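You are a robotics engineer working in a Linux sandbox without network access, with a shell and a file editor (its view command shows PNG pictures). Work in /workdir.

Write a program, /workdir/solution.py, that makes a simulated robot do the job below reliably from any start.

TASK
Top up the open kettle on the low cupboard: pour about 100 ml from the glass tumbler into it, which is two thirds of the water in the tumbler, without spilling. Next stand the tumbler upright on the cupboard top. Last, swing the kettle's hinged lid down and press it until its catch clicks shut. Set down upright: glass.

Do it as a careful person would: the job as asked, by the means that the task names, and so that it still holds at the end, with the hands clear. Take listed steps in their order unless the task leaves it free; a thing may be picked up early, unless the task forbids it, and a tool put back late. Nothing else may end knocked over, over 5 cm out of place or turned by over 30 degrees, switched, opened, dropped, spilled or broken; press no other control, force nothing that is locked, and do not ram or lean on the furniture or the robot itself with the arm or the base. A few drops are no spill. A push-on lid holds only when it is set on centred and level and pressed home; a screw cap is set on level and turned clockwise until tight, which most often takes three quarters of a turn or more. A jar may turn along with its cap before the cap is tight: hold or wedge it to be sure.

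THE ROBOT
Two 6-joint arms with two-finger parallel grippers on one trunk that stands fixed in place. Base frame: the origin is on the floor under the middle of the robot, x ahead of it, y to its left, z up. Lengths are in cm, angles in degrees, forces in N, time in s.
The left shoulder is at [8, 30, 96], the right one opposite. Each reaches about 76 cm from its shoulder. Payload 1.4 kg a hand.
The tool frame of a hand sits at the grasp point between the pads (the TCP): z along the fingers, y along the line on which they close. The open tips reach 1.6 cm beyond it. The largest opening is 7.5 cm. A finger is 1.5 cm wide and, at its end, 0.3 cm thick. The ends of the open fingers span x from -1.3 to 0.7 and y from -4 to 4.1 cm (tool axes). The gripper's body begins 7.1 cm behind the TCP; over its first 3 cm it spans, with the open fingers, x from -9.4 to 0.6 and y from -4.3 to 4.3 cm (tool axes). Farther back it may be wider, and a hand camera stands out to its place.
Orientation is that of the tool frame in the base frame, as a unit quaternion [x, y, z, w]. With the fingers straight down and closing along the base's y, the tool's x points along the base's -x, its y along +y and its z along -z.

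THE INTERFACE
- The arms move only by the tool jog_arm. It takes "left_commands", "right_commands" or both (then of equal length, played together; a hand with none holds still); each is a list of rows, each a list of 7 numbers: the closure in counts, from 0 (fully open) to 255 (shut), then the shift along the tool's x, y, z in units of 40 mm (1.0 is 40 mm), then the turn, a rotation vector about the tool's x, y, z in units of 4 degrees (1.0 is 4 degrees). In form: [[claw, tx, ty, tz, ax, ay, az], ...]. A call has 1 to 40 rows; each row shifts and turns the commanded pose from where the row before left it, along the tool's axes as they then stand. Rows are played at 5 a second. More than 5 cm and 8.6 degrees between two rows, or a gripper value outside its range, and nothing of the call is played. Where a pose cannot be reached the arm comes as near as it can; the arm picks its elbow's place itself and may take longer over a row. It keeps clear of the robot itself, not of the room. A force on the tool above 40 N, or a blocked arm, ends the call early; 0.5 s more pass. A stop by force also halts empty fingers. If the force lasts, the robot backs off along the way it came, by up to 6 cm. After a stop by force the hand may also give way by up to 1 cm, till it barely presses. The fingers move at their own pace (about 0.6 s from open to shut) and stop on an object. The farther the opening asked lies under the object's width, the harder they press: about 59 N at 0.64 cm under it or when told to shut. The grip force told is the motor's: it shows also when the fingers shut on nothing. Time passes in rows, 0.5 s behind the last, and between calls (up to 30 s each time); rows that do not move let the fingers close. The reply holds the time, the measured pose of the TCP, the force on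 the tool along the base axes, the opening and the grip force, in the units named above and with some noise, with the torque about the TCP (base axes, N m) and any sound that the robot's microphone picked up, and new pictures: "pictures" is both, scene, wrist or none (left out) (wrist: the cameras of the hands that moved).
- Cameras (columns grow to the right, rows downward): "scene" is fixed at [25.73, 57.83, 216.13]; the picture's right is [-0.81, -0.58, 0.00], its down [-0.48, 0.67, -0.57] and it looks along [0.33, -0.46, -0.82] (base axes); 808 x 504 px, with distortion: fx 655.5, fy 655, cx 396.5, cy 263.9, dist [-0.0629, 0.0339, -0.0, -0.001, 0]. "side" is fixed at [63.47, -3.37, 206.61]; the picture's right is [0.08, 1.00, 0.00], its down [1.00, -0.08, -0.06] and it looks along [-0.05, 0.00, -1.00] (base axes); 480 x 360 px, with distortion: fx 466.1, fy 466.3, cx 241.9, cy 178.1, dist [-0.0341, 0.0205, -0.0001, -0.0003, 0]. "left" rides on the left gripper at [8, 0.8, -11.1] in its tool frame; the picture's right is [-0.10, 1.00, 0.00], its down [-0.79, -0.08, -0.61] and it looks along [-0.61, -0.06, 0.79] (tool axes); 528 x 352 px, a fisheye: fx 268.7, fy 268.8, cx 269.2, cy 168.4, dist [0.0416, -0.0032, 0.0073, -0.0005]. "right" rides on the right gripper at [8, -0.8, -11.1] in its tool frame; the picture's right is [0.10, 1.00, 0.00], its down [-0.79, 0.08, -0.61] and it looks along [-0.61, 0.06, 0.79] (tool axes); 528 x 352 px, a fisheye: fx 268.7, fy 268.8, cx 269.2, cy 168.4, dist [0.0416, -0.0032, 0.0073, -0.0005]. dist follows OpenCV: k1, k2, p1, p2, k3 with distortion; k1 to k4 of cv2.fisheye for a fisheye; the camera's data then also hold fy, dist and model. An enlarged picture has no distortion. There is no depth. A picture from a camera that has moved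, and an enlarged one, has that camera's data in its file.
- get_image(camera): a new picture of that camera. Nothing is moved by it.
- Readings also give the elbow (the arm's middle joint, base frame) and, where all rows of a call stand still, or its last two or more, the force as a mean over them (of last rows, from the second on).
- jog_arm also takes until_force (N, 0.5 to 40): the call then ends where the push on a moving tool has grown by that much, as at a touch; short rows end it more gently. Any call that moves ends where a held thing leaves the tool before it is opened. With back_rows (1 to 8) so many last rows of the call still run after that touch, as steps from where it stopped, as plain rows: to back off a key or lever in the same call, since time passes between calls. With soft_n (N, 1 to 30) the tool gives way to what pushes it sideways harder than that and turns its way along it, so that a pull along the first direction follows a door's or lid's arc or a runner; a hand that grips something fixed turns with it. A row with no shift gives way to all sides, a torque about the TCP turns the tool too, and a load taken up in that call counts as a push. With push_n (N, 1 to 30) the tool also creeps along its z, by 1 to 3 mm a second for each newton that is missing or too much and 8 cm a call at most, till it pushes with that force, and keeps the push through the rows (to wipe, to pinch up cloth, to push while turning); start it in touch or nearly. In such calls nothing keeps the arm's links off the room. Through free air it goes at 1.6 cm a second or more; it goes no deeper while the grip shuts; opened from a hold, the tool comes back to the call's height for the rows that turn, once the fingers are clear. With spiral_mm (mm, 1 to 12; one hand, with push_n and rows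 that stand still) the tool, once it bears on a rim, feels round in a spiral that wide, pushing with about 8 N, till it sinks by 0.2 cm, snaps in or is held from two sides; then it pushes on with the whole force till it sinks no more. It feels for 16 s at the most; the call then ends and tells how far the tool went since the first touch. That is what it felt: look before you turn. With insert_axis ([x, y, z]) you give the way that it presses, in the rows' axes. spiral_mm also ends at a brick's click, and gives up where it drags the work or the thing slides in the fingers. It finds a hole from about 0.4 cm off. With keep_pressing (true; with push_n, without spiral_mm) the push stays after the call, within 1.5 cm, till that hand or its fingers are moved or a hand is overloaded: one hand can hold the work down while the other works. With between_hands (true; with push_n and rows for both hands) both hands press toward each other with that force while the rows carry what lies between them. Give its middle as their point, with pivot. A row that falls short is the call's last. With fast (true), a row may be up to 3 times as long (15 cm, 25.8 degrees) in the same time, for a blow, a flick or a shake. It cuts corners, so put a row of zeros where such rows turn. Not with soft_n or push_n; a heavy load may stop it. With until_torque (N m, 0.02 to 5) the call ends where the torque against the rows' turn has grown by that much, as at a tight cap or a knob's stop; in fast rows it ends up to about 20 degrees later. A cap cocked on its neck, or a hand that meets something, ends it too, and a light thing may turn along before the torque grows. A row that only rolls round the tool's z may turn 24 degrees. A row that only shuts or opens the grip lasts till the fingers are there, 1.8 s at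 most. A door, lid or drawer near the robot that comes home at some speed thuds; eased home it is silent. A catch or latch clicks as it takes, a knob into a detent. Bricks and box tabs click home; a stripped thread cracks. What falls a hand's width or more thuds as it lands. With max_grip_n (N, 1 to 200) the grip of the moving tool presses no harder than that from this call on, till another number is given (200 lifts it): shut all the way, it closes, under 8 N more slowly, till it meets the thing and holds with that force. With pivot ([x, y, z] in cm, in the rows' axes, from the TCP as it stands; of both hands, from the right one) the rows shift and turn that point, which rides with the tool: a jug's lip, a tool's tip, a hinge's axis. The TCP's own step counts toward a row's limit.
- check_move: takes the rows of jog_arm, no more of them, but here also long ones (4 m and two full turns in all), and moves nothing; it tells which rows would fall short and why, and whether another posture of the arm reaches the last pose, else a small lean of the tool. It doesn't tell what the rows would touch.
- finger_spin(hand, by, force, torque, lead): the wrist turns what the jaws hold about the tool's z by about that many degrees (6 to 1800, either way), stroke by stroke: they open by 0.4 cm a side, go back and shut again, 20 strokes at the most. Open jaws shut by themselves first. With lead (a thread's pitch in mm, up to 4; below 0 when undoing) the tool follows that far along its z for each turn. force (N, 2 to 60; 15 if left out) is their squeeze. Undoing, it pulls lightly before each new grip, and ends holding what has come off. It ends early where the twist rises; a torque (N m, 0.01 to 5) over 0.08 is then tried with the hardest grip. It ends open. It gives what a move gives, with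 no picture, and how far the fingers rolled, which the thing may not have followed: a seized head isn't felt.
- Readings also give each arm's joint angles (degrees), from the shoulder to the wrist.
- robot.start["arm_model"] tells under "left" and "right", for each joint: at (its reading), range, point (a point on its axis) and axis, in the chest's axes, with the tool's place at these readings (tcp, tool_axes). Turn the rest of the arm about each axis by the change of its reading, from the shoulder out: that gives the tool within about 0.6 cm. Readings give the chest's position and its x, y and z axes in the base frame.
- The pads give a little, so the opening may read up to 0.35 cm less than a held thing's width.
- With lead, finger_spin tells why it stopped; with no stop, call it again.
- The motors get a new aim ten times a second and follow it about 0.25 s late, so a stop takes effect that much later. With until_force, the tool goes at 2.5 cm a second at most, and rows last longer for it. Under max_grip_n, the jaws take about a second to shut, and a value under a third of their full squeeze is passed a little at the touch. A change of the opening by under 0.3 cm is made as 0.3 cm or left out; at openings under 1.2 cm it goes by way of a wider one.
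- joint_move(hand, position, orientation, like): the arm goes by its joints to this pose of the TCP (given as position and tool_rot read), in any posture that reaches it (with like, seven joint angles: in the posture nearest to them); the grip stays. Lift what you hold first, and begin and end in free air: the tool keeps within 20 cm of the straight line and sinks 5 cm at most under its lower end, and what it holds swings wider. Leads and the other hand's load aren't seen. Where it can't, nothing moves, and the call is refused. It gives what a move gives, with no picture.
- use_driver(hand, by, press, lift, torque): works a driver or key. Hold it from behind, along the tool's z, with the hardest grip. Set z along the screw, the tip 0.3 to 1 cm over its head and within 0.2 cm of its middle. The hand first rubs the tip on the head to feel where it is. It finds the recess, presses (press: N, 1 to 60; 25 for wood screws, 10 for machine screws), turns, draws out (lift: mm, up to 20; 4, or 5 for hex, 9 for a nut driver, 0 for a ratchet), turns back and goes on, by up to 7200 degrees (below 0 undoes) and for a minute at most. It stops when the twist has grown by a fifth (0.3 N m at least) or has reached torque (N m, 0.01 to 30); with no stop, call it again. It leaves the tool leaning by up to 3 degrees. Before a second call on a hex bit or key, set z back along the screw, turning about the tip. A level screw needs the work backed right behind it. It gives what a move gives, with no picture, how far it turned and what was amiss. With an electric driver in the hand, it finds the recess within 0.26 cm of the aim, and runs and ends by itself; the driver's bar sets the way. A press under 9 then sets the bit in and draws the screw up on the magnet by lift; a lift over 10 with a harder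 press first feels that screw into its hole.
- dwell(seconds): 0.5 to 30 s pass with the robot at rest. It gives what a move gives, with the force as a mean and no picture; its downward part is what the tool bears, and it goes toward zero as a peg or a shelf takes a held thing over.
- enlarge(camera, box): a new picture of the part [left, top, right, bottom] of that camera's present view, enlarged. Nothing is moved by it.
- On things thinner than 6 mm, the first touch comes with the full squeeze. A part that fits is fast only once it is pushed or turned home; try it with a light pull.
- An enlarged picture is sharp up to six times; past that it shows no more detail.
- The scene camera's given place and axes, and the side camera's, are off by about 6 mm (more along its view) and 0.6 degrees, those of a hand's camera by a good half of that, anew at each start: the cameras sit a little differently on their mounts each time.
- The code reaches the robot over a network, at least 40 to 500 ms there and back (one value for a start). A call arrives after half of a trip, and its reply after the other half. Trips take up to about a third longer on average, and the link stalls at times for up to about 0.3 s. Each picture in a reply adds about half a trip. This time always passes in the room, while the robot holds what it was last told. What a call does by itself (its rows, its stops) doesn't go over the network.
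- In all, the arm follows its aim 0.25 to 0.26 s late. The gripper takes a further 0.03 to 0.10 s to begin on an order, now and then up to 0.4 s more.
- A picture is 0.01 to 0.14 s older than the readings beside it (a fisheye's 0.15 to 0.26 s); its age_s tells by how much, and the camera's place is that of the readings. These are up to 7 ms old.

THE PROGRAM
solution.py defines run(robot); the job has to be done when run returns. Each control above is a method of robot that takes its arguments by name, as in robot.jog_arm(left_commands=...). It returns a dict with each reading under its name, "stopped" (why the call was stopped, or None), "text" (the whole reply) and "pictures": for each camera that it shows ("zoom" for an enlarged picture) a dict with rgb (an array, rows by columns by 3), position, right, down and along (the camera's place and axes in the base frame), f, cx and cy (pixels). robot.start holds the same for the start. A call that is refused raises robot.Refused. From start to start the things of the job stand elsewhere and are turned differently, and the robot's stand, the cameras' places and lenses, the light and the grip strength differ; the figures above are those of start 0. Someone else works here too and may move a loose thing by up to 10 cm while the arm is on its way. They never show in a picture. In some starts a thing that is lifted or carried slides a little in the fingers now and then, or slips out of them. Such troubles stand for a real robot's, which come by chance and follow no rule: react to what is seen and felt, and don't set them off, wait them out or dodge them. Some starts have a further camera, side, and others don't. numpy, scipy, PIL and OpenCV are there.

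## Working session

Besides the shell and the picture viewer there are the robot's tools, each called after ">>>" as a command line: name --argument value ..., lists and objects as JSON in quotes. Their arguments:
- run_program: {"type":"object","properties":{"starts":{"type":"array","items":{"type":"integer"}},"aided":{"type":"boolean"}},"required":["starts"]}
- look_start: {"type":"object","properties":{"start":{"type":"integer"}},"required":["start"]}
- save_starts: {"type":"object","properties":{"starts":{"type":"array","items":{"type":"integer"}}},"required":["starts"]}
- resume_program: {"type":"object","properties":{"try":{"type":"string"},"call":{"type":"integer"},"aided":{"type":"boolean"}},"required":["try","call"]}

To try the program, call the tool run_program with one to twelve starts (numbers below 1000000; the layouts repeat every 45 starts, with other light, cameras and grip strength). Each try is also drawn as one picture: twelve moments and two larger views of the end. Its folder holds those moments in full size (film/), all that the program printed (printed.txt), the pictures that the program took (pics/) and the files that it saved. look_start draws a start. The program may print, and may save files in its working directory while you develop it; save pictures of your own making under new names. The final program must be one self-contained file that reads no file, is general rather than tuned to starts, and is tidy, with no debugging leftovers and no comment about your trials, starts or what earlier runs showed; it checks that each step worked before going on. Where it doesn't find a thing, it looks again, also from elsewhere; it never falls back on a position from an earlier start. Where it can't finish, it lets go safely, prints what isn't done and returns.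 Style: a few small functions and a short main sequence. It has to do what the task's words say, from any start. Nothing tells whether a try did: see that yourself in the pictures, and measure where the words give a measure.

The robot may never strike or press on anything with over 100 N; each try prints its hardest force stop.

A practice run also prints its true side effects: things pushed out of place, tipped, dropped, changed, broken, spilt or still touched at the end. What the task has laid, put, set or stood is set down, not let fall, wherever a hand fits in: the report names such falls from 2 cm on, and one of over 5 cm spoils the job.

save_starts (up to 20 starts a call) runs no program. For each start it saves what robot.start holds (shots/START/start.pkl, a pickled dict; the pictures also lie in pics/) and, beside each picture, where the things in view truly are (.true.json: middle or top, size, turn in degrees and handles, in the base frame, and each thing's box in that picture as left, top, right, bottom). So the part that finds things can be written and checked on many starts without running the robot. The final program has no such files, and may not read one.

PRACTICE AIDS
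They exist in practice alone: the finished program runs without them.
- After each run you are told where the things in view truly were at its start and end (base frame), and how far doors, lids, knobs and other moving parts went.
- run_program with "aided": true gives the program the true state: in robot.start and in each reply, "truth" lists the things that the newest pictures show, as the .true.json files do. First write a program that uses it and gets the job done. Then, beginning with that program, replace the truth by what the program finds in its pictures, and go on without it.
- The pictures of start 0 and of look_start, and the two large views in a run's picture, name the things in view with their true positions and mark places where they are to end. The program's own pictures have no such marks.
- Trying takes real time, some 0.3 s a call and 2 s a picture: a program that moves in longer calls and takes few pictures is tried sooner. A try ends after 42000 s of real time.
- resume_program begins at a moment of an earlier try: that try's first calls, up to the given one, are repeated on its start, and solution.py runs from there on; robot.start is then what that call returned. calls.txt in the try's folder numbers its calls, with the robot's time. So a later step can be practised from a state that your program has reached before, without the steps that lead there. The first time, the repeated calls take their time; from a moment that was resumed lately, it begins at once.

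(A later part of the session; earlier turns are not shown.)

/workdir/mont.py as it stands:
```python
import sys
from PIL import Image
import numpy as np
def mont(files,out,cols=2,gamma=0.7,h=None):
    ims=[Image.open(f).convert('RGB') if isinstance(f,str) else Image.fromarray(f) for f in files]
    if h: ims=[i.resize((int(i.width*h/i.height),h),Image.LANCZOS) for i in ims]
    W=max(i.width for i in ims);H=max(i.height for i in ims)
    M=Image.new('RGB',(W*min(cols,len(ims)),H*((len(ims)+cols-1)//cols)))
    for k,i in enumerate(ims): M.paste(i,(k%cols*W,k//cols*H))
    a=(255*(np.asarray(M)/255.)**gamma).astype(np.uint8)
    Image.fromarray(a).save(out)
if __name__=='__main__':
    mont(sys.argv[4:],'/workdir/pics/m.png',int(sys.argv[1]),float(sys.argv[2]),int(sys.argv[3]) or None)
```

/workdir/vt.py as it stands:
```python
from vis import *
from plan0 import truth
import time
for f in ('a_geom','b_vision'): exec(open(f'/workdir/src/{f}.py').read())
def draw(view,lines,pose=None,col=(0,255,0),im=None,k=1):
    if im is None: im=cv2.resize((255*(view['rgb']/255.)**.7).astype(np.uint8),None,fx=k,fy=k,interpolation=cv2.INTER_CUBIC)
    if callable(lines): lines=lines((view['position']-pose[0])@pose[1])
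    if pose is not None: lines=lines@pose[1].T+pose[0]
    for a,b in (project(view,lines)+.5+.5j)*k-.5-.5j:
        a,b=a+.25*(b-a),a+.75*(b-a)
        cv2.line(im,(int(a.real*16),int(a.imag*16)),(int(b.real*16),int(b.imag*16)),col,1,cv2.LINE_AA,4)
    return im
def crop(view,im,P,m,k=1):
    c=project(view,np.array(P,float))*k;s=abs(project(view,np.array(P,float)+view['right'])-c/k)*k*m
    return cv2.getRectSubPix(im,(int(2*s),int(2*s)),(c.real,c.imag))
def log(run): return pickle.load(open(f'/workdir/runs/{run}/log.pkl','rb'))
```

>>> run_program --starts '[48697,59113,57790,15072,19088,11615,73569,87061,43791,10983]'

```text
start 48697: the program ran to its end; ended at 384 s after 160 calls; force stops 0; side effects: none; picture: runs/044_start48697/film.png
truly, at the start (base frame, cm): brush glass middle [67.8, 17.4, 85.0], turned 166.0 degrees; kettle middle [66.7, -6.3, 89.8], turned -94.0 degrees; low cupboard top top [79.8, -10.0, 80.0], turned -90.0 degrees; kettle lid middle [66.6, -8.5, 105.6], turned to 81.9 degrees (shut 0.0, open 82.0); kettle switch middle [56.9, -8.0, 82.2], turned to -0.0 degrees (shut 0.0, open 14.0); kettle base middle [83.0, -35.2, 81.1], turned -90.0 degrees
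truly, at the end (base frame, cm): brush glass middle [64.7, 14.0, 85.0], turned 156.0 degrees; kettle middle [66.7, -6.3, 89.8], turned -94.0 degrees; low cupboard top top [79.8, -10.0, 80.0], turned -90.0 degrees; kettle lid middle [66.9, -3.5, 99.9], turned to -0.0 degrees (shut 0.0, open 82.0); kettle switch middle [56.9, -8.0, 82.2], turned to 0.0 degrees (shut 0.0, open 14.0)
truly, parts that move: kettle lid turns from 0 (shut) to 82 (open) degrees: 81.9 at the start, -0 to 81.9 on the way, -0 at the end; kettle switch turns from 0 (shut) to 14 (open) degrees: -0 at the start, -0 to -0 on the way, 0 at the end; soap pump slides from 0 (shut) to 13 (open) mm: -0 at the start, -0 to -0 on the way, -0 at the end; left low cupboard door turns from 0 (shut) to 108 (open) degrees: 0 at the start, 0 to 0 on the way, 0 at the end
Drawing back, as the left arm fell short (stopped in row 13 (left hand): the held thing left the tool)
Drawing back, as the tumbler has slid in the fingers
Poured about 95 ml of 157 ml; the tumbler stands.
The lid has clicked shut.

start 59113: the program ran to its end; ended at 231 s after 110 calls; force stops 0; side effects: none; picture: runs/044_start59113/film.png
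truly, at the start (base frame, cm): brush glass middle [67.2, 14.6, 85.0], turned -66.0 degrees; kettle middle [63.7, -3.2, 89.8], turned 83.0 degrees; low cupboard top top [74.8, 0.0, 80.0], turned -90.0 degrees; kettle lid middle [63.9, -1.0, 105.6], turned to 81.9 degrees (shut 0.0, open 82.0); kettle base middle [78.0, -25.2, 81.1], turned -90.0 degrees; kettle switch middle [73.6, -2.0, 82.2], turned to -0.0 degrees (shut 0.0, open 14.0)
truly, at the end (base frame, cm): brush glass middle [59.3, 16.0, 85.0], turned -49.0 degrees; kettle middle [63.7, -3.2, 89.8], turned 83.0 degrees; low cupboard top top [74.8, 0.0, 80.0], turned -90.0 degrees; kettle lid middle [63.3, -6.0, 99.9], turned to -0.0 degrees (shut 0.0, open 82.0)
truly, parts that move: kettle lid turns from 0 (shut) to 82 (open) degrees: 81.9 at the start, -0 to 81.9 on the way, -0 at the end; kettle switch turns from 0 (shut) to 14 (open) degrees: -0 at the start, -0 to -0 on the way, 0 at the end; soap pump slides from 0 (shut) to 13 (open) mm: -0 at the start, -0 to -0 on the way, -0 at the end; left low cupboard door turns from 0 (shut) to 108 (open) degrees: 0 at the start, 0 to 0 on the way, 0 at the end
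Poured about 103 ml of 157 ml; the tumbler stands.
The lid has clicked shut.

start 57790: the program ran to its end; ended at 209 s after 92 calls; force stops 0; side effects: none; picture: runs/044_start57790/film.png
truly, at the start (base frame, cm): brush glass middle [65.7, 20.1, 85.0], turned 172.0 degrees; kettle middle [62.0, -1.9, 89.8], turned 90.0 degrees; low cupboard top top [69.8, 0.0, 80.0], turned -90.0 degrees; kettle lid middle [61.9, 0.3, 105.6], turned to 81.9 degrees (shut 0.0, open 82.0); kettle base middle [73.0, -25.2, 81.1], turned -90.0 degrees; kettle switch middle [71.7, 0.5, 82.2], turned to -0.0 degrees (shut 0.0, open 14.0); egg middle [79.0, 10.4, 82.8], turned -165.0 degrees; egg bowl middle [78.5, 8.0, 83.4], turned 0.0 degrees
truly, at the end (base frame, cm): brush glass middle [54.6, 14.9, 85.0], turned 166.0 degrees; kettle middle [62.0, -1.9, 89.8], turned 90.0 degrees; low cupboard top top [69.8, 0.0, 80.0], turned -90.0 degrees; kettle lid middle [61.9, -4.7, 99.9], turned to -0.0 degrees (shut 0.0, open 82.0); kettle base middle [73.0, -25.2, 81.1], turned -90.0 degrees
truly, parts that move: kettle lid turns from 0 (shut) to 82 (open) degrees: 81.9 at the start, -0 to 81.9 on the way, -0 at the end; kettle switch turns from 0 (shut) to 14 (open) degrees: -0 at the start, -0 to -0 on the way, 0 at the end; soap pump slides from 0 (shut) to 13 (open) mm: -0 at the start, -0 to -0 on the way, -0 at the end; left low cupboard door turns from 0 (shut) to 108 (open) degrees: 0 at the start, 0 to 0 on the way, 0 at the end
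Poured about 102 ml of 156 ml; the tumbler stands.
The lid has clicked shut.

start 15072: the program ran to its end; ended at 284 s after 120 calls; force stops 0; side effects: none; picture: runs/044_start15072/film.png
truly, at the start (base frame, cm): brush glass middle [56.7, 23.1, 85.0], turned 17.0 degrees; kettle middle [62.0, -1.9, 89.8], turned 90.0 degrees; low cupboard top top [69.8, 0.0, 80.0], turned -90.0 degrees; kettle lid middle [61.9, 0.3, 105.6], turned to 81.9 degrees (shut 0.0, open 82.0); kettle base middle [73.0, -25.2, 81.1], turned -90.0 degrees; kettle switch middle [71.7, 0.5, 82.2], turned to -0.0 degrees (shut 0.0, open 14.0); egg middle [79.0, 10.4, 82.8], turned -165.0 degrees; egg bowl middle [78.5, 8.0, 83.4], turned 0.0 degrees
truly, at the end (base frame, cm): brush glass middle [55.0, 15.8, 85.0], turned 9.0 degrees; kettle middle [62.0, -1.9, 89.8], turned 90.0 degrees; low cupboard top top [69.8, 0.0, 80.0], turned -90.0 degrees; kettle lid middle [61.9, -4.7, 99.9], turned to -0.0 degrees (shut 0.0, open 82.0); kettle base middle [73.0, -25.2, 81.1], turned -90.0 degrees
truly, parts that move: kettle lid turns from 0 (shut) to 82 (open) degrees: 81.9 at the start, -0 to 81.9 on the way, -0 at the end; kettle switch turns from 0 (shut) to 14 (open) degrees: -0 at the start, -0 to -0 on the way, 0 at the end; soap pump slides from 0 (shut) to 13 (open) mm: -0 at the start, -0 to -0 on the way, -0 at the end; left low cupboard door turns from 0 (shut) to 108 (open) degrees: 0 at the start, 0 to 0 on the way, 0 at the end
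Poured about 103 ml of 156 ml; the tumbler stands.
The lid has clicked shut.

start 19088: the program ran to its end; ended at 242 s after 105 calls; force stops 0; side effects: none; picture: runs/044_start19088/film.png
truly, at the start (base frame, cm): brush glass middle [67.5, 21.3, 85.0], turned 10.0 degrees; kettle middle [70.4, -5.1, 89.8], turned 88.0 degrees; low cupboard top top [79.8, -5.0, 80.0], turned -90.0 degrees; kettle lid middle [70.4, -2.9, 105.6], turned to 81.9 degrees (shut 0.0, open 82.0); kettle base middle [83.0, -30.2, 81.1], turned -90.0 degrees
truly, at the end (base frame, cm): brush glass middle [65.3, 12.3, 85.0], turned -2.0 degrees; kettle middle [70.4, -5.1, 89.8], turned 88.0 degrees; low cupboard top top [79.8, -5.0, 80.0], turned -90.0 degrees; kettle lid middle [70.3, -7.9, 99.9], turned to -0.0 degrees (shut 0.0, open 82.0)
truly, parts that move: kettle lid turns from 0 (shut) to 82 (open) degrees: 81.9 at the start, -0 to 81.9 on the way, -0 at the end; kettle switch turns from 0 (shut) to 14 (open) degrees: -0 at the start, -0 to -0 on the way, 0 at the end; soap pump slides from 0 (shut) to 13 (open) mm: -0 at the start, -0 to -0 on the way, -0 at the end; left low cupboard door turns from 0 (shut) to 108 (open) degrees: 0 at the start, 0 to 0 on the way, 0 at the end
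Poured about 105 ml of 157 ml; the tumbler stands.
The lid has clicked shut.

start 11615: the program ran to its end; ended at 199 s after 93 calls; force stops 0; side effects: none; picture: runs/044_start11615/film.png
truly, at the start (base frame, cm): brush glass middle [64.7, 12.4, 85.0], turned 136.0 degrees; kettle middle [67.0, -6.9, 89.8], turned 90.0 degrees; low cupboard top top [74.8, -5.0, 80.0], turned -90.0 degrees; kettle lid middle [66.9, -4.7, 105.6], turned to 81.9 degrees (shut 0.0, open 82.0); kettle base middle [78.0, -30.2, 81.1], turned -90.0 degrees
truly, at the end (base frame, cm): brush glass middle [59.7, 12.0, 85.0], turned 126.0 degrees; kettle middle [67.0, -6.9, 89.8], turned 90.0 degrees; low cupboard top top [74.8, -5.0, 80.0], turned -90.0 degrees; kettle lid middle [66.9, -9.7, 99.9], turned to -0.0 degrees (shut 0.0, open 82.0)
truly, parts that move: kettle lid turns from 0 (shut) to 82 (open) degrees: 81.9 at the start, -0 to 81.9 on the way, -0 at the end; kettle switch turns from 0 (shut) to 14 (open) degrees: -0 at the start, -0 to -0 on the way, 0 at the end; soap pump slides from 0 (shut) to 13 (open) mm: -0 at the start, -0 to -0 on the way, -0 at the end; left low cupboard door turns from 0 (shut) to 108 (open) degrees: 0 at the start, 0 to 0 on the way, 0 at the end
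Poured about 104 ml of 156 ml; the tumbler stands.
The lid has clicked shut.

start 73569: the program ran to its end; ended at 246 s after 96 calls; force stops 0; side effects: none; picture: runs/044_start73569/film.png
truly, at the start (base frame, cm): brush glass middle [58.2, 20.3, 85.0], turned 157.0 degrees; kettle middle [65.3, -7.0, 89.8], turned 82.0 degrees; low cupboard top top [74.8, -5.0, 80.0], turned -90.0 degrees; kettle lid middle [65.6, -4.8, 105.6], turned to 81.9 degrees (shut 0.0, open 82.0); kettle base middle [78.0, -30.2, 81.1], turned -90.0 degrees; kettle switch middle [75.2, -5.9, 82.2], turned to -0.0 degrees (shut 0.0, open 14.0)
truly, at the end (base frame, cm): brush glass middle [59.8, 11.4, 85.0], turned 149.0 degrees; kettle middle [65.3, -7.0, 89.8], turned 82.0 degrees; low cupboard top top [74.8, -5.0, 80.0], turned -90.0 degrees; kettle lid middle [64.9, -9.8, 99.9], turned to -0.0 degrees (shut 0.0, open 82.0)
truly, parts that move: kettle lid turns from 0 (shut) to 82 (open) degrees: 81.9 at the start, -0 to 81.9 on the way, -0 at the end; kettle switch turns from 0 (shut) to 14 (open) degrees: -0 at the start, -0 to -0 on the way, 0 at the end; soap pump slides from 0 (shut) to 13 (open) mm: -0 at the start, -0 to -0 on the way, -0 at the end; left low cupboard door turns from 0 (shut) to 108 (open) degrees: 0 at the start, 0 to 0 on the way, 0 at the end
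Poured about 108 ml of 156 ml; the tumbler stands.
The lid has clicked shut.

start 87061: the program ran to its end; ended at 231 s after 99 calls; force stops 0; side effects: none; picture: runs/044_start87061/film.png
truly, at the start (base frame, cm): brush glass middle [72.9, 15.5, 85.0], turned 51.0 degrees; kettle middle [72.0, -6.9, 89.8], turned 90.0 degrees; low cupboard top top [79.8, -5.0, 80.0], turned -90.0 degrees; kettle lid middle [71.9, -4.7, 105.6], turned to 81.9 degrees (shut 0.0, open 82.0); kettle base middle [83.0, -30.2, 81.1], turned -90.0 degrees
truly, at the end (base frame, cm): brush glass middle [64.0, 12.0, 85.0], turned 46.0 degrees; kettle middle [72.0, -6.9, 89.8], turned 90.0 degrees; low cupboard top top [79.8, -5.0, 80.0], turned -90.0 degrees; kettle lid middle [71.9, -9.7, 99.9], turned to -0.0 degrees (shut 0.0, open 82.0)
truly, parts that move: kettle lid turns from 0 (shut) to 82 (open) degrees: 81.9 at the start, -0 to 81.9 on the way, -0 at the end; kettle switch turns from 0 (shut) to 14 (open) degrees: -0 at the start, -0 to -0 on the way, 0 at the end; soap pump slides from 0 (shut) to 13 (open) mm: -0 at the start, -0 to -0 on the way, -0 at the end; left low cupboard door turns from 0 (shut) to 108 (open) degrees: 0 at the start, 0 to 0 on the way, 0 at the end
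Poured about 124 ml of 154 ml; the tumbler stands.
The lid has clicked shut.

start 43791: the program ran to its end; ended at 216 s after 97 calls; force stops 0; side effects: none; picture: runs/044_start43791/film.png
truly, at the start (base frame, cm): brush glass middle [56.5, 22.6, 85.0], turned -13.0 degrees; kettle middle [58.4, -10.4, 89.8], turned 177.0 degrees; low cupboard top top [69.8, -5.0, 80.0], turned -90.0 degrees; kettle lid middle [56.2, -10.4, 105.6], turned to 81.9 degrees (shut 0.0, open 82.0); kettle base middle [73.0, -30.2, 81.1], turned -90.0 degrees; kettle switch middle [56.5, -0.7, 82.2], turned to -0.0 degrees (shut 0.0, open 14.0)
truly, at the end (base frame, cm): brush glass middle [54.8, 10.5, 85.0], turned -24.0 degrees; kettle middle [58.4, -10.4, 89.8], turned 177.0 degrees; low cupboard top top [69.8, -5.0, 80.0], turned -90.0 degrees; kettle lid middle [61.2, -10.6, 99.9], turned to -0.0 degrees (shut 0.0, open 82.0); kettle base middle [73.0, -30.2, 81.1], turned -90.0 degrees; kettle switch middle [56.5, -0.7, 82.2], turned to 0.0 degrees (shut 0.0, open 14.0)
truly, parts that move: kettle lid turns from 0 (shut) to 82 (open) degrees: 81.9 at the start, -0 to 82 on the way, -0 at the end; kettle switch turns from 0 (shut) to 14 (open) degrees: -0 at the start, -0 to -0 on the way, 0 at the end; soap pump slides from 0 (shut) to 13 (open) mm: -0 at the start, -0 to -0 on the way, -0 at the end; left low cupboard door turns from 0 (shut) to 108 (open) degrees: 0 at the start, 0 to 0 on the way, 0 at the end
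Poured about 109 ml of 156 ml; the tumbler stands.
The lid has clicked shut.

start 10983: the program ran to its end; ended at 221 s after 100 calls; force stops 0; side effects: none; picture: runs/044_start10983/film.png
truly, at the start (base frame, cm): brush glass middle [55.7, 18.3, 85.0], turned 55.0 degrees; kettle middle [61.4, -8.0, 89.8], turned 88.0 degrees; low cupboard top top [69.8, -5.0, 80.0], turned -90.0 degrees; kettle lid middle [61.4, -5.8, 105.6], turned to 81.9 degrees (shut 0.0, open 82.0); kettle base middle [73.0, -30.2, 81.1], turned -90.0 degrees; kettle switch middle [71.1, -5.9, 82.2], turned to -0.0 degrees (shut 0.0, open 14.0)
truly, at the end (base frame, cm): brush glass middle [54.6, 10.0, 85.0], turned 47.0 degrees; kettle middle [61.4, -8.0, 89.8], turned 88.0 degrees; low cupboard top top [69.8, -5.0, 80.0], turned -90.0 degrees; kettle lid middle [61.3, -10.8, 99.9], turned to -0.0 degrees (shut 0.0, open 82.0); kettle base middle [73.0, -30.2, 81.1], turned -90.0 degrees
truly, parts that move: kettle lid turns from 0 (shut) to 82 (open) degrees: 81.9 at the start, -0 to 81.9 on the way, -0 at the end; kettle switch turns from 0 (shut) to 14 (open) degrees: -0 at the start, -0 to -0 on the way, 0 at the end; soap pump slides from 0 (shut) to 13 (open) mm: -0 at the start, -0 to -0 on the way, -0 at the end; left low cupboard door turns from 0 (shut) to 108 (open) degrees: 0 at the start, 0 to 0 on the way, 0 at the end
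Poured about 102 ml of 157 ml; the tumbler stands.
The lid has clicked shut.
```

```bash
cd /workdir && cat t11.py && python3 t11.py 044_start48697 044_start59113 044_start57790 044_start15072 044_start19088 044_start11615 044_start73569 044_start87061 044_start43791 044_start10983; ls runs/044_start87061 runs/044_start87061/film runs/044_start87061/pics
```

```text
from t5 import *
from mont import mont
def one(run):
    V=[load(f) for f in pics(run,'zoom')]
    V=[v for v in V if v['position'][2]<140]
    v=V[-1]
    # tool pose from the camera's nominal mount
    Cb=np.array([v['right'],v['down'],v['along']]).T
    full=np.array([[.10,1,0],[-.79,.08,-.61],[-.61,.06,.79]]).T
    ray=lambda u:u/np.linalg.norm(u)
    a=ray(full@[(270-269.2)/268.7,(180-168.4)/268.8,1]);r=ray(full[:,0]-a*(a@full[:,0]));Ct=np.array([r,np.cross(a,r),a]).T
    R=Cb@Ct.T;p=np.array(v['position'])-R@[8,-.8,-11.1];h=hold(3.5,0,.2)
    g,s=fit(v,glass_outline,(p+R@h[0],R@h[1]),3,[1.8,1.8,2,5,10,0])
    im=cv2.resize((255*(v['rgb']/255.)**.6).astype(np.uint8),None,fx=1,fy=1)
    lv=lambda ml:np.interp(ml,[water_ml(l) for l in LEVELS],LEVELS)
    toward=azimuth((v['position']-g[0])@g[1])
    for share,col in((.57,(0,90,255)),(2/3,(0,220,0)),(.77,(255,40,0))):
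        for a0 in(-70,-6,58):
            q=project(v,g[0]+waterline(lv(156*(1-share)),toward+a0,12)@g[1].T)
            cv2.line(im,(int(q[0].real),int(q[0].imag)),(int(q[-1].real),int(q[-1].imag)),col,2)
    c=project(v,g[0]+2.6*g[1][:,2]);w=int(im.shape[0]*.44)
    cr=cv2.getRectSubPix(im,(w,w),(c.real,c.imag))[::-1,::-1].copy()
    cv2.putText(cr,run.split('start')[1],(8,30),0,1,(255,255,0),2)
    e=cv2.GaussianBlur(edge_map(v),(0,0),1)
    near=match(v,e,g[0]+np.array([strokes(waterline(l,toward-60,120)) for l in LEVELS])@g[1].T)
    return cr,'%s fit %.2f near-line %.2f -> %.0f%%'%(run[-2:],s,LEVELS[np.argmax(near)],100-water_ml(LEVELS[np.argmax(near)])/1.56)
if __name__=='__main__':
    o=Pool(2).map(one,sys.argv[1:]);print('\n'.join(x[1] for x in o));mont([x[0] for x in o],'pics/m.png',5,1,300)
97 fit 0.47 near-line 3.18 -> 62%
13 fit 0.49 near-line 3.09 -> 64%
90 fit 0.50 near-line 3.06 -> 64%
72 fit 0.06 near-line 1.47 -> 92%
88 fit 0.35 near-line 5.40 -> 21%
15 fit 0.47 near-line 2.88 -> 67%
69 fit 0.46 near-line 2.88 -> 67%
61 fit 0.35 near-line 2.28 -> 78%
91 fit 0.54 near-line 2.64 -> 72%
83 fit 0.47 near-line 3.09 -> 64%
runs/044_start87061:
calls.txt
film
film.png
pics
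printed.txt
solution.py

runs/044_start87061/film:
00_0s.png
01_18s.png
02_33s.png
03_54s.png
04_71s.png
05_91s.png
06_103s.png
07_126s.png
08_147s.png
09_178s.png
10_201s.png
11_231s.png

runs/044_start87061/pics:
000_left.json
000_left.png
000_right.json
000_right.png
000_scene.json
000_scene.png
000_side.json
000_side.png
003_zoom.json
003_zoom.png
005_zoom.json
005_zoom.png
006_zoom.json
006_zoom.png
008_zoom.json
008_zoom.png
009_zoom.json
009_zoom.png
010_zoom.json
010_zoom.png
011_zoom.json
011_zoom.png
012_zoom.json
012_zoom.png
014_zoom.json
014_zoom.png
019_zoom.json
019_zoom.png
020_zoom.json
020_zoom.png
024_zoom.json
024_zoom.png
025_zoom.json
025_zoom.png
030_zoom.json
030_zoom.png
037_zoom.json
037_zoom.png
045_zoom.json
045_zoom.png
046_zoom.json
046_zoom.png
050_zoom.json
050_zoom.png
051_zoom.json
051_zoom.png
054_zoom.json
054_zoom.png
055_zoom.json
055_zoom.png
060_zoom.json
060_zoom.png
072_zoom.json
072_zoom.png
073_zoom.json
073_zoom.png
076_zoom.json
076_zoom.png
078_right.json
078_right.png
079_zoom.json
079_zoom.png
082_right.json
082_right.png
083_zoom.json
083_zoom.png
087_zoom.json
087_zoom.png
091_zoom.json
091_zoom.png
094_zoom.json
094_zoom.png
103_zoom.json
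103_zoom.png
104_zoom.json
104_zoom.png
105_zoom.json
105_zoom.png
109_right.json
109_right.png
125_zoom.json
125_zoom.png
126_zoom.json
126_zoom.png
```

View /workdir/runs/044_start87061/film.png

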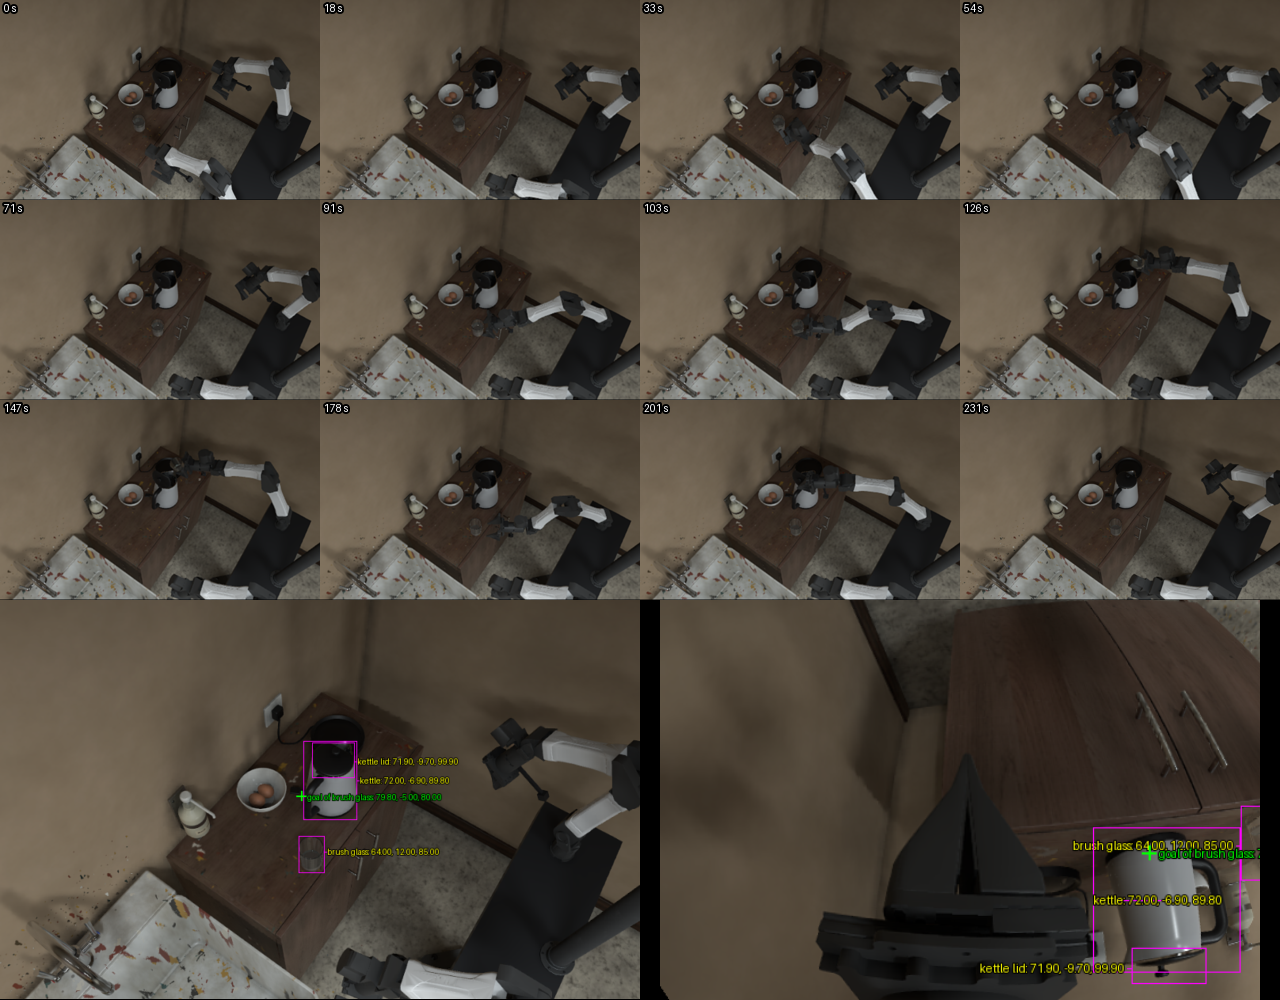

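View /workdir/pics/m.png

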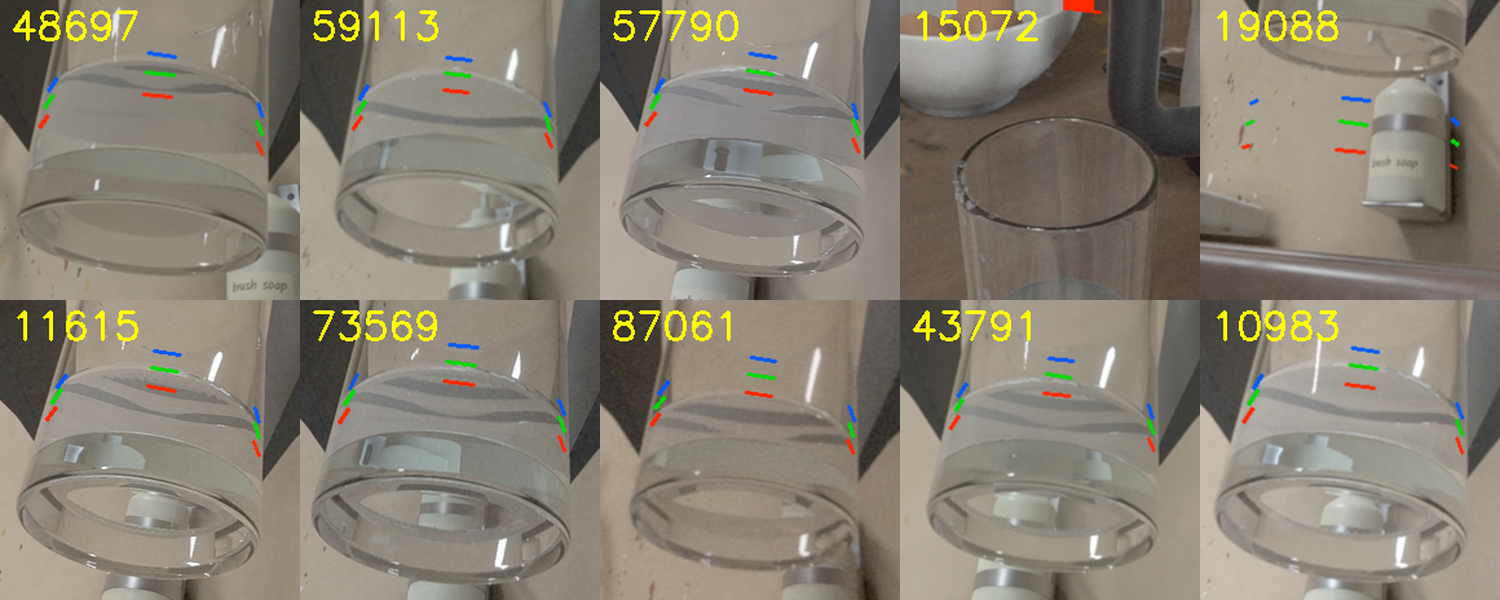

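```bash
cd /workdir && cat runs/044_start87061/calls.txt | cut -c1-200 | sed -n 60,110p; cat t5.py | head -40; cat mont.py
```

```text
60 124.9 s jog_arm
61 125.0 s get_image
62 125.6 s enlarge
63 129.9 s jog_arm
64 130.1 s get_image
65 130.8 s enlarge
66 135.7 s jog_arm
67 140.0 s jog_arm
68 140.2 s enlarge
69 146.6 s jog_arm
70 150.5 s jog_arm
71 150.6 s enlarge
72 159.9 s jog_arm
73 160.1 s enlarge
74 164.3 s jog_arm
75 168.6 s jog_arm
76 172.1 s jog_arm
77 175.2 s jog_arm
78 177.9 s jog_arm
79 183.6 s jog_arm
80 183.7 s enlarge
81 184.2 s enlarge
82 184.8 s enlarge
83 190.1 s jog_arm
84 191.2 s jog_arm
85 191.3 s get_image
86 194.1 s jog_arm
87 197.8 s jog_arm
88 198.8 s jog_arm
89 199.9 s jog_arm
90 201.0 s jog_arm
91 202.1 s jog_arm
92 203.1 s jog_arm
93 209.6 s jog_arm
94 215.9 s jog_arm
95 222.2 s jog_arm
96 224.9 s jog_arm
97 230.4 s jog_arm
98 230.6 s enlarge
99 231.1 s enlarge
from t2 import *
exec(open('/workdir/src/c_arm.py').read()); exec(open('/workdir/src/d_room.py').read())
import sys
def heldviews(run,h):
    L=log(run);out=[];mount=None
    for i,cam,f,r in zooms(run):
        if cam!=h: continue
        j=max(k for k in range(i) if L[k][0]=='jog_arm'); rr=L[j][2]; v=load(f)
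        p=np.array(rr[h+'_position']);R=Rot.from_quat(rr[h+'_tool_rot']).as_matrix()
        if mount is None: mount=(fit(v,finger_outline,(p,R),0,[1.3,1.3,1.3,0,0,0])[0][0]-p)@R
        if rr[h+'_grip_width']<7.2:
            out.append((i,{**v,'position':(v['position']-R@mount-p)@R,**{k:np.array(v[k])@R for k in('right','down','along')}}))
    return out
def one(run):
    V=heldviews(run,'right');held=hold(3.5,0,.2);o=[]
    for k,(i,v) in enumerate(V):
        g,s=fit(v,glass_outline,held,3,[1.2,1.2,1.5,4,10,0])
        g2,s2=fit(v,glass_outline,held,3,[.1,.1,.1,.3,.3,0])
        lines=glass_outline((v['position']-held[0])@held[1])@held[1].T+held[0]
        s0=match(v,cv2.GaussianBlur(edge_map(v),(0,0),1.5),lines[None])[0]
        o.append(f"{i}: wide {s:.2f} ({turn_between(held[1],g[1])[1]:.1f}) tight {s2:.2f} ({turn_between(held[1],g2[1])[1]:.1f}) same {s0:.2f}")
        if k==0: held=g
    return run+'\n  '+'\n  '.join(o)
if __name__=='__main__': print('\n'.join(Pool(2).map(one,sys.argv[1:])))
import sys
from PIL import Image
import numpy as np
def mont(files,out,cols=2,gamma=0.7,h=None):
    ims=[Image.open(f).convert('RGB') if isinstance(f,str) else Image.fromarray(f) for f in files]
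    if h: ims=[i.resize((int(i.width*h/i.height),h),Image.LANCZOS) for i in ims]
    W=max(i.width for i in ims);H=max(i.height for i in ims)
    M=Image.new('RGB',(W*min(cols,len(ims)),H*((len(ims)+cols-1)//cols)))
    for k,i in enumerate(ims): M.paste(i,(k%cols*W,k//cols*H))
    a=(255*(np.asarray(M)/255.)**gamma).astype(np.uint8)
    Image.fromarray(a).save(out)
if __name__=='__main__':
    mont(sys.argv[4:],'/workdir/pics/m.png',int(sys.argv[1]),float(sys.argv[2]),int(sys.argv[3]) or None)
```

```bash
cd /workdir && cat t22.py; cat t2.py | head -40; head -5 runs/044_start87061/calls.txt; ls runs/044_start15072/pics | grep png | tr '\n' ' '; echo; cat runs/044_start15072/printed.txt; sed -n 70,120p runs/044_start15072/calls.txt | tr '\n' ';'
```

```text
from t14 import *
run=sys.argv[1];ims=[]
F=pics(run,'zoom');V=[(f,load(f)) for f in F];H=[(f,v) for f,v in V if v['position'][2]<140]
for f,v in H[-int(sys.argv[2]):]:
    p,R=tool(v);h=hold(3.5,0,.2)
    g,s=fit(v,glass_outline,(p+R@h[0],R@h[1]),3,[1.8,1.8,2,8,20,0])
    rel=turn_between(h[1],R.T@g[1])
    print(os.path.basename(f),'tcp',p.round(1),'az %.0f pitch %.0f'%(azimuth(R[:,2]),-np.degrees(np.arcsin(R[2,2]))),'fit %.2f'%s,'foot',((g[0]-p)@R).round(1),'turn',rel.round(0),'tilt %.0f'%np.degrees(np.arccos(g[1][2,2])))
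    im=draw(v,glass_outline,g);cv2.putText(im,os.path.basename(f)[:3],(8,30),0,1,(255,255,0),2);ims.append(im)
mont(ims,'pics/m.png',5,1,380)
from vt import *
from multiprocessing import Pool
def zooms(run):
    L=log(run); Z=pics(run,'zoom'); k=0; out=[]
    for i,(n,kw,r) in enumerate(L):
        if n=='enlarge': out.append((i,kw['camera'],Z[k],r)); k+=1
    return out
def one(a):
    run,i,cam,f,r=a
    v=load(f); L=log(run)
    j=max(k for k in range(i) if L[k][0]=='jog_arm'); rr=L[j][2]
    if rr[cam+'_grip_width']<7.2: return None
    p=np.array(rr[cam+'_position']);R=Rot.from_quat(rr[cam+'_tool_rot']).as_matrix()
    k=max(k for k in range(i+1) if any(t['name']=='brush glass' for t in L[k][2].get('truth') or []))
    g=np.array([t for t in L[k][2]['truth'] if t['name']=='brush glass'][0]['centre'])-5*UP
    o=lambda e: glass_outline(e,6.4)
    (g2,R2),s=fit(v,o,(g,np.eye(3)),5,[4.5,4.5,3,6,6,0])
    h=heading(azimuth(R[:,2]));l=np.cross(UP,h)
    fs=[fit(v,o,(g2+d,R2),5,[1.8,1.8,1.5,3,3,0])[1] for d in (6*l,-6*l,6*h,-5*h,4*l+4*h,-4*l+4*h)]
    return f'{run[-7:]} {i} {cam} d{np.linalg.norm(g2+5.5*UP-p):.0f} true {s:.2f} false {np.round(fs,2)}'
if __name__=='__main__':
    A=[(run,*z) for run in ('015_start0','015_start6','015_start14') for z in zooms(run) if z[1] in('left','right')][:24]
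    print('\n'.join(x for x in Pool(2).map(one,A) if x))
1 2.5 s jog_arm
2 5.0 s jog_arm
3 5.1 s enlarge
4 7.4 s enlarge
5 13.1 s enlarge
000_left.png 000_right.png 000_scene.png 000_side.png 004_zoom.png 005_zoom.png 006_zoom.png 008_zoom.png 009_zoom.png 010_zoom.png 011_zoom.png 013_zoom.png 014_zoom.png 017_left.png 018_zoom.png 019_left.png 020_zoom.png 021_left.png 023_zoom.png 024_left.png 025_zoom.png 032_zoom.png 037_zoom.png 039_zoom.png 047_zoom.png 055_zoom.png 056_zoom.png 057_zoom.png 058_zoom.png 060_zoom.png 061_zoom.png 064_left.png 065_zoom.png 071_zoom.png 076_zoom.png 079_zoom.png 094_zoom.png 095_zoom.png 097_zoom.png 100_right.png 101_zoom.png 104_right.png 105_zoom.png 107_zoom.png 111_zoom.png 114_zoom.png 121_zoom.png 122_zoom.png 123_zoom.png 124_zoom.png 126_zoom.png 127_zoom.png 129_left.png 130_zoom.png 132_zoom.png 137_right.png 151_zoom.png 152_zoom.png 
Poured about 103 ml of 156 ml; the tumbler stands.
The lid has clicked shut.
70 139.2 s jog_arm;71 148.4 s jog_arm;72 148.7 s enlarge;73 149.8 s enlarge;74 156.1 s jog_arm;75 156.4 s enlarge;76 162.3 s jog_arm;77 162.6 s get_image;78 163.4 s enlarge;79 168.1 s jog_arm;80 168.4 s get_image;81 169.2 s enlarge;82 174.2 s jog_arm;83 174.5 s enlarge;84 181.1 s jog_arm;85 185.1 s jog_arm;86 185.4 s enlarge;87 194.6 s jog_arm;88 194.9 s enlarge;89 199.4 s jog_arm;90 203.1 s jog_arm;91 205.1 s jog_arm;92 207.9 s jog_arm;93 213.8 s jog_arm;94 214.1 s enlarge;95 214.8 s enlarge;96 215.5 s enlarge;97 218.3 s enlarge;98 219.0 s enlarge;99 219.7 s enlarge;100 224.3 s jog_arm;101 224.7 s get_image;102 225.2 s enlarge;103 229.8 s jog_arm;104 230.1 s enlarge;105 235.5 s jog_arm;106 236.7 s jog_arm;107 237.9 s jog_arm;108 238.3 s get_image;109 241.0 s jog_arm;110 245.3 s jog_arm;111 246.5 s jog_arm;112 247.7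 s jog_arm;113 254.3 s jog_arm;114 260.8 s jog_arm;115 267.2 s jog_arm;116 273.7 s jog_arm;117 276.8 s jog_arm;118 282.4 s jog_arm;119 282.7 s enlarge;120 283.5 s enlarge;
```

```bash
cd /workdir && python3 t22.py 044_start87061 10; cp pics/m.png pics/m1.png; python3 t22.py 044_start15072 6; cp pics/m.png pics/m2.png; python3 t22.py 044_start19088 5; cp pics/m.png pics/m3.png
```

```text
037_zoom.png tcp [62.8 11.  91.3] az -17 pitch 28 fit 0.49 foot [ 4.1 -0.6  2.4] turn [  0. -33.  -9.] tilt 6
050_zoom.png tcp [48.2  3.2 92.4] az 30 pitch 42 fit 0.20 foot [ 3.   0.9 -0.6] turn [-0. 22.  4.] tilt 64
054_zoom.png tcp [55.3  8.7 87.3] az 32 pitch 28 fit 0.35 foot [4.  0.7 2.2] turn [  0. -16.   9.] tilt 15
060_zoom.png tcp [58.9 10.2 86.3] az 31 pitch 27 fit 0.24 foot [4.3 0.8 1.6] turn [  0. -16.   8.] tilt 14
072_zoom.png tcp [ 55.9 -18.1 106.3] az 10 pitch 2 fit 0.38 foot [ 2.8  0.  -0.4] turn [-0. -4. -1.] tilt 2
076_zoom.png tcp [ 69.4 -18.8 107.2] az 20 pitch 3 fit 0.35 foot [ 2.8  0.  -0.3] turn [-0. -4. -0.] tilt 2
079_zoom.png tcp [ 69.2 -19.2 107.3] az 13 pitch 19 fit 0.31 foot [ 2.5  0.  -0.1] turn [ 0. -6. -1.] tilt 33
083_zoom.png tcp [ 69.7 -19.5 105.1] az 12 pitch 21 fit 0.35 foot [ 2.5  0.1 -0.1] turn [-0. -7. -0.] tilt 34
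091_zoom.png tcp [ 69.8 -19.  107.5] az 19 pitch 5 fit 0.33 foot [ 2.8  0.  -0.4] turn [-0. -4. -0.] tilt 2
094_zoom.png tcp [64.  12.6 89.1] az 31 pitch 2 fit 0.35 foot [ 2.8  0.1 -0.4] turn [ 0. -5.  1.] tilt 3
097_zoom.png tcp [ 58.9 -15.7 106.8] az 10 pitch 4 fit 0.43 foot [ 2.6 -0.3 -1.1] turn [-0. -4. -2.] tilt 1
101_zoom.png tcp [ 58.8 -16.2 106.8] az 3 pitch 20 fit 0.38 foot [ 2.5 -0.3 -1. ] turn [-0. -5. -2.] tilt 35
105_zoom.png tcp [ 58.3 -14.1 105.6] az 2 pitch 18 fit 0.41 foot [ 2.5 -0.3 -1. ] turn [-0. -4. -3.] tilt 37
111_zoom.png tcp [ 58.6 -13.5 107.5] az 10 pitch 2 fit 0.42 foot [ 2.5 -0.3 -1. ] turn [ 0. -4. -3.] tilt 4
114_zoom.png tcp [55.2 16.3 88.2] az 21 pitch 3 fit 0.41 foot [ 2.6 -0.3 -1.1] turn [-0. -4. -2.] tilt 1
130_zoom.png tcp [ 37.6  26.3 104.9] az -28 pitch 61 fit 0.06 foot [3.9 0.  0.3] turn [-0.  3.  0.] tilt 64
081_zoom.png tcp [ 67.6 -17.6 108. ] az 10 pitch 1 fit 0.49 foot [ 2.3  0.1 -0.4] turn [ 0. -5.  0.] tilt 4
084_zoom.png tcp [ 67.6 -18.4 106.9] az 2 pitch 21 fit 0.42 foot [ 2.3  0.1 -0.3] turn [-0. -5. -0.] tilt 38
088_zoom.png tcp [ 67.7 -17.2 104.1] az 1 pitch 21 fit 0.43 foot [ 2.3  0.1 -0.4] turn [ 0. -5. -0.] tilt 38
097_zoom.png tcp [ 67.9 -17.3 106.1] az 9 pitch 6 fit 0.49 foot [ 2.4  0.1 -0.4] turn [ 0. -5.  0.] tilt 4
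100_zoom.png tcp [65.  12.1 87. ] az 27 pitch 6 fit 0.33 foot [6.  0.2 1.6] turn [  0. -11.   0.] tilt 6
```

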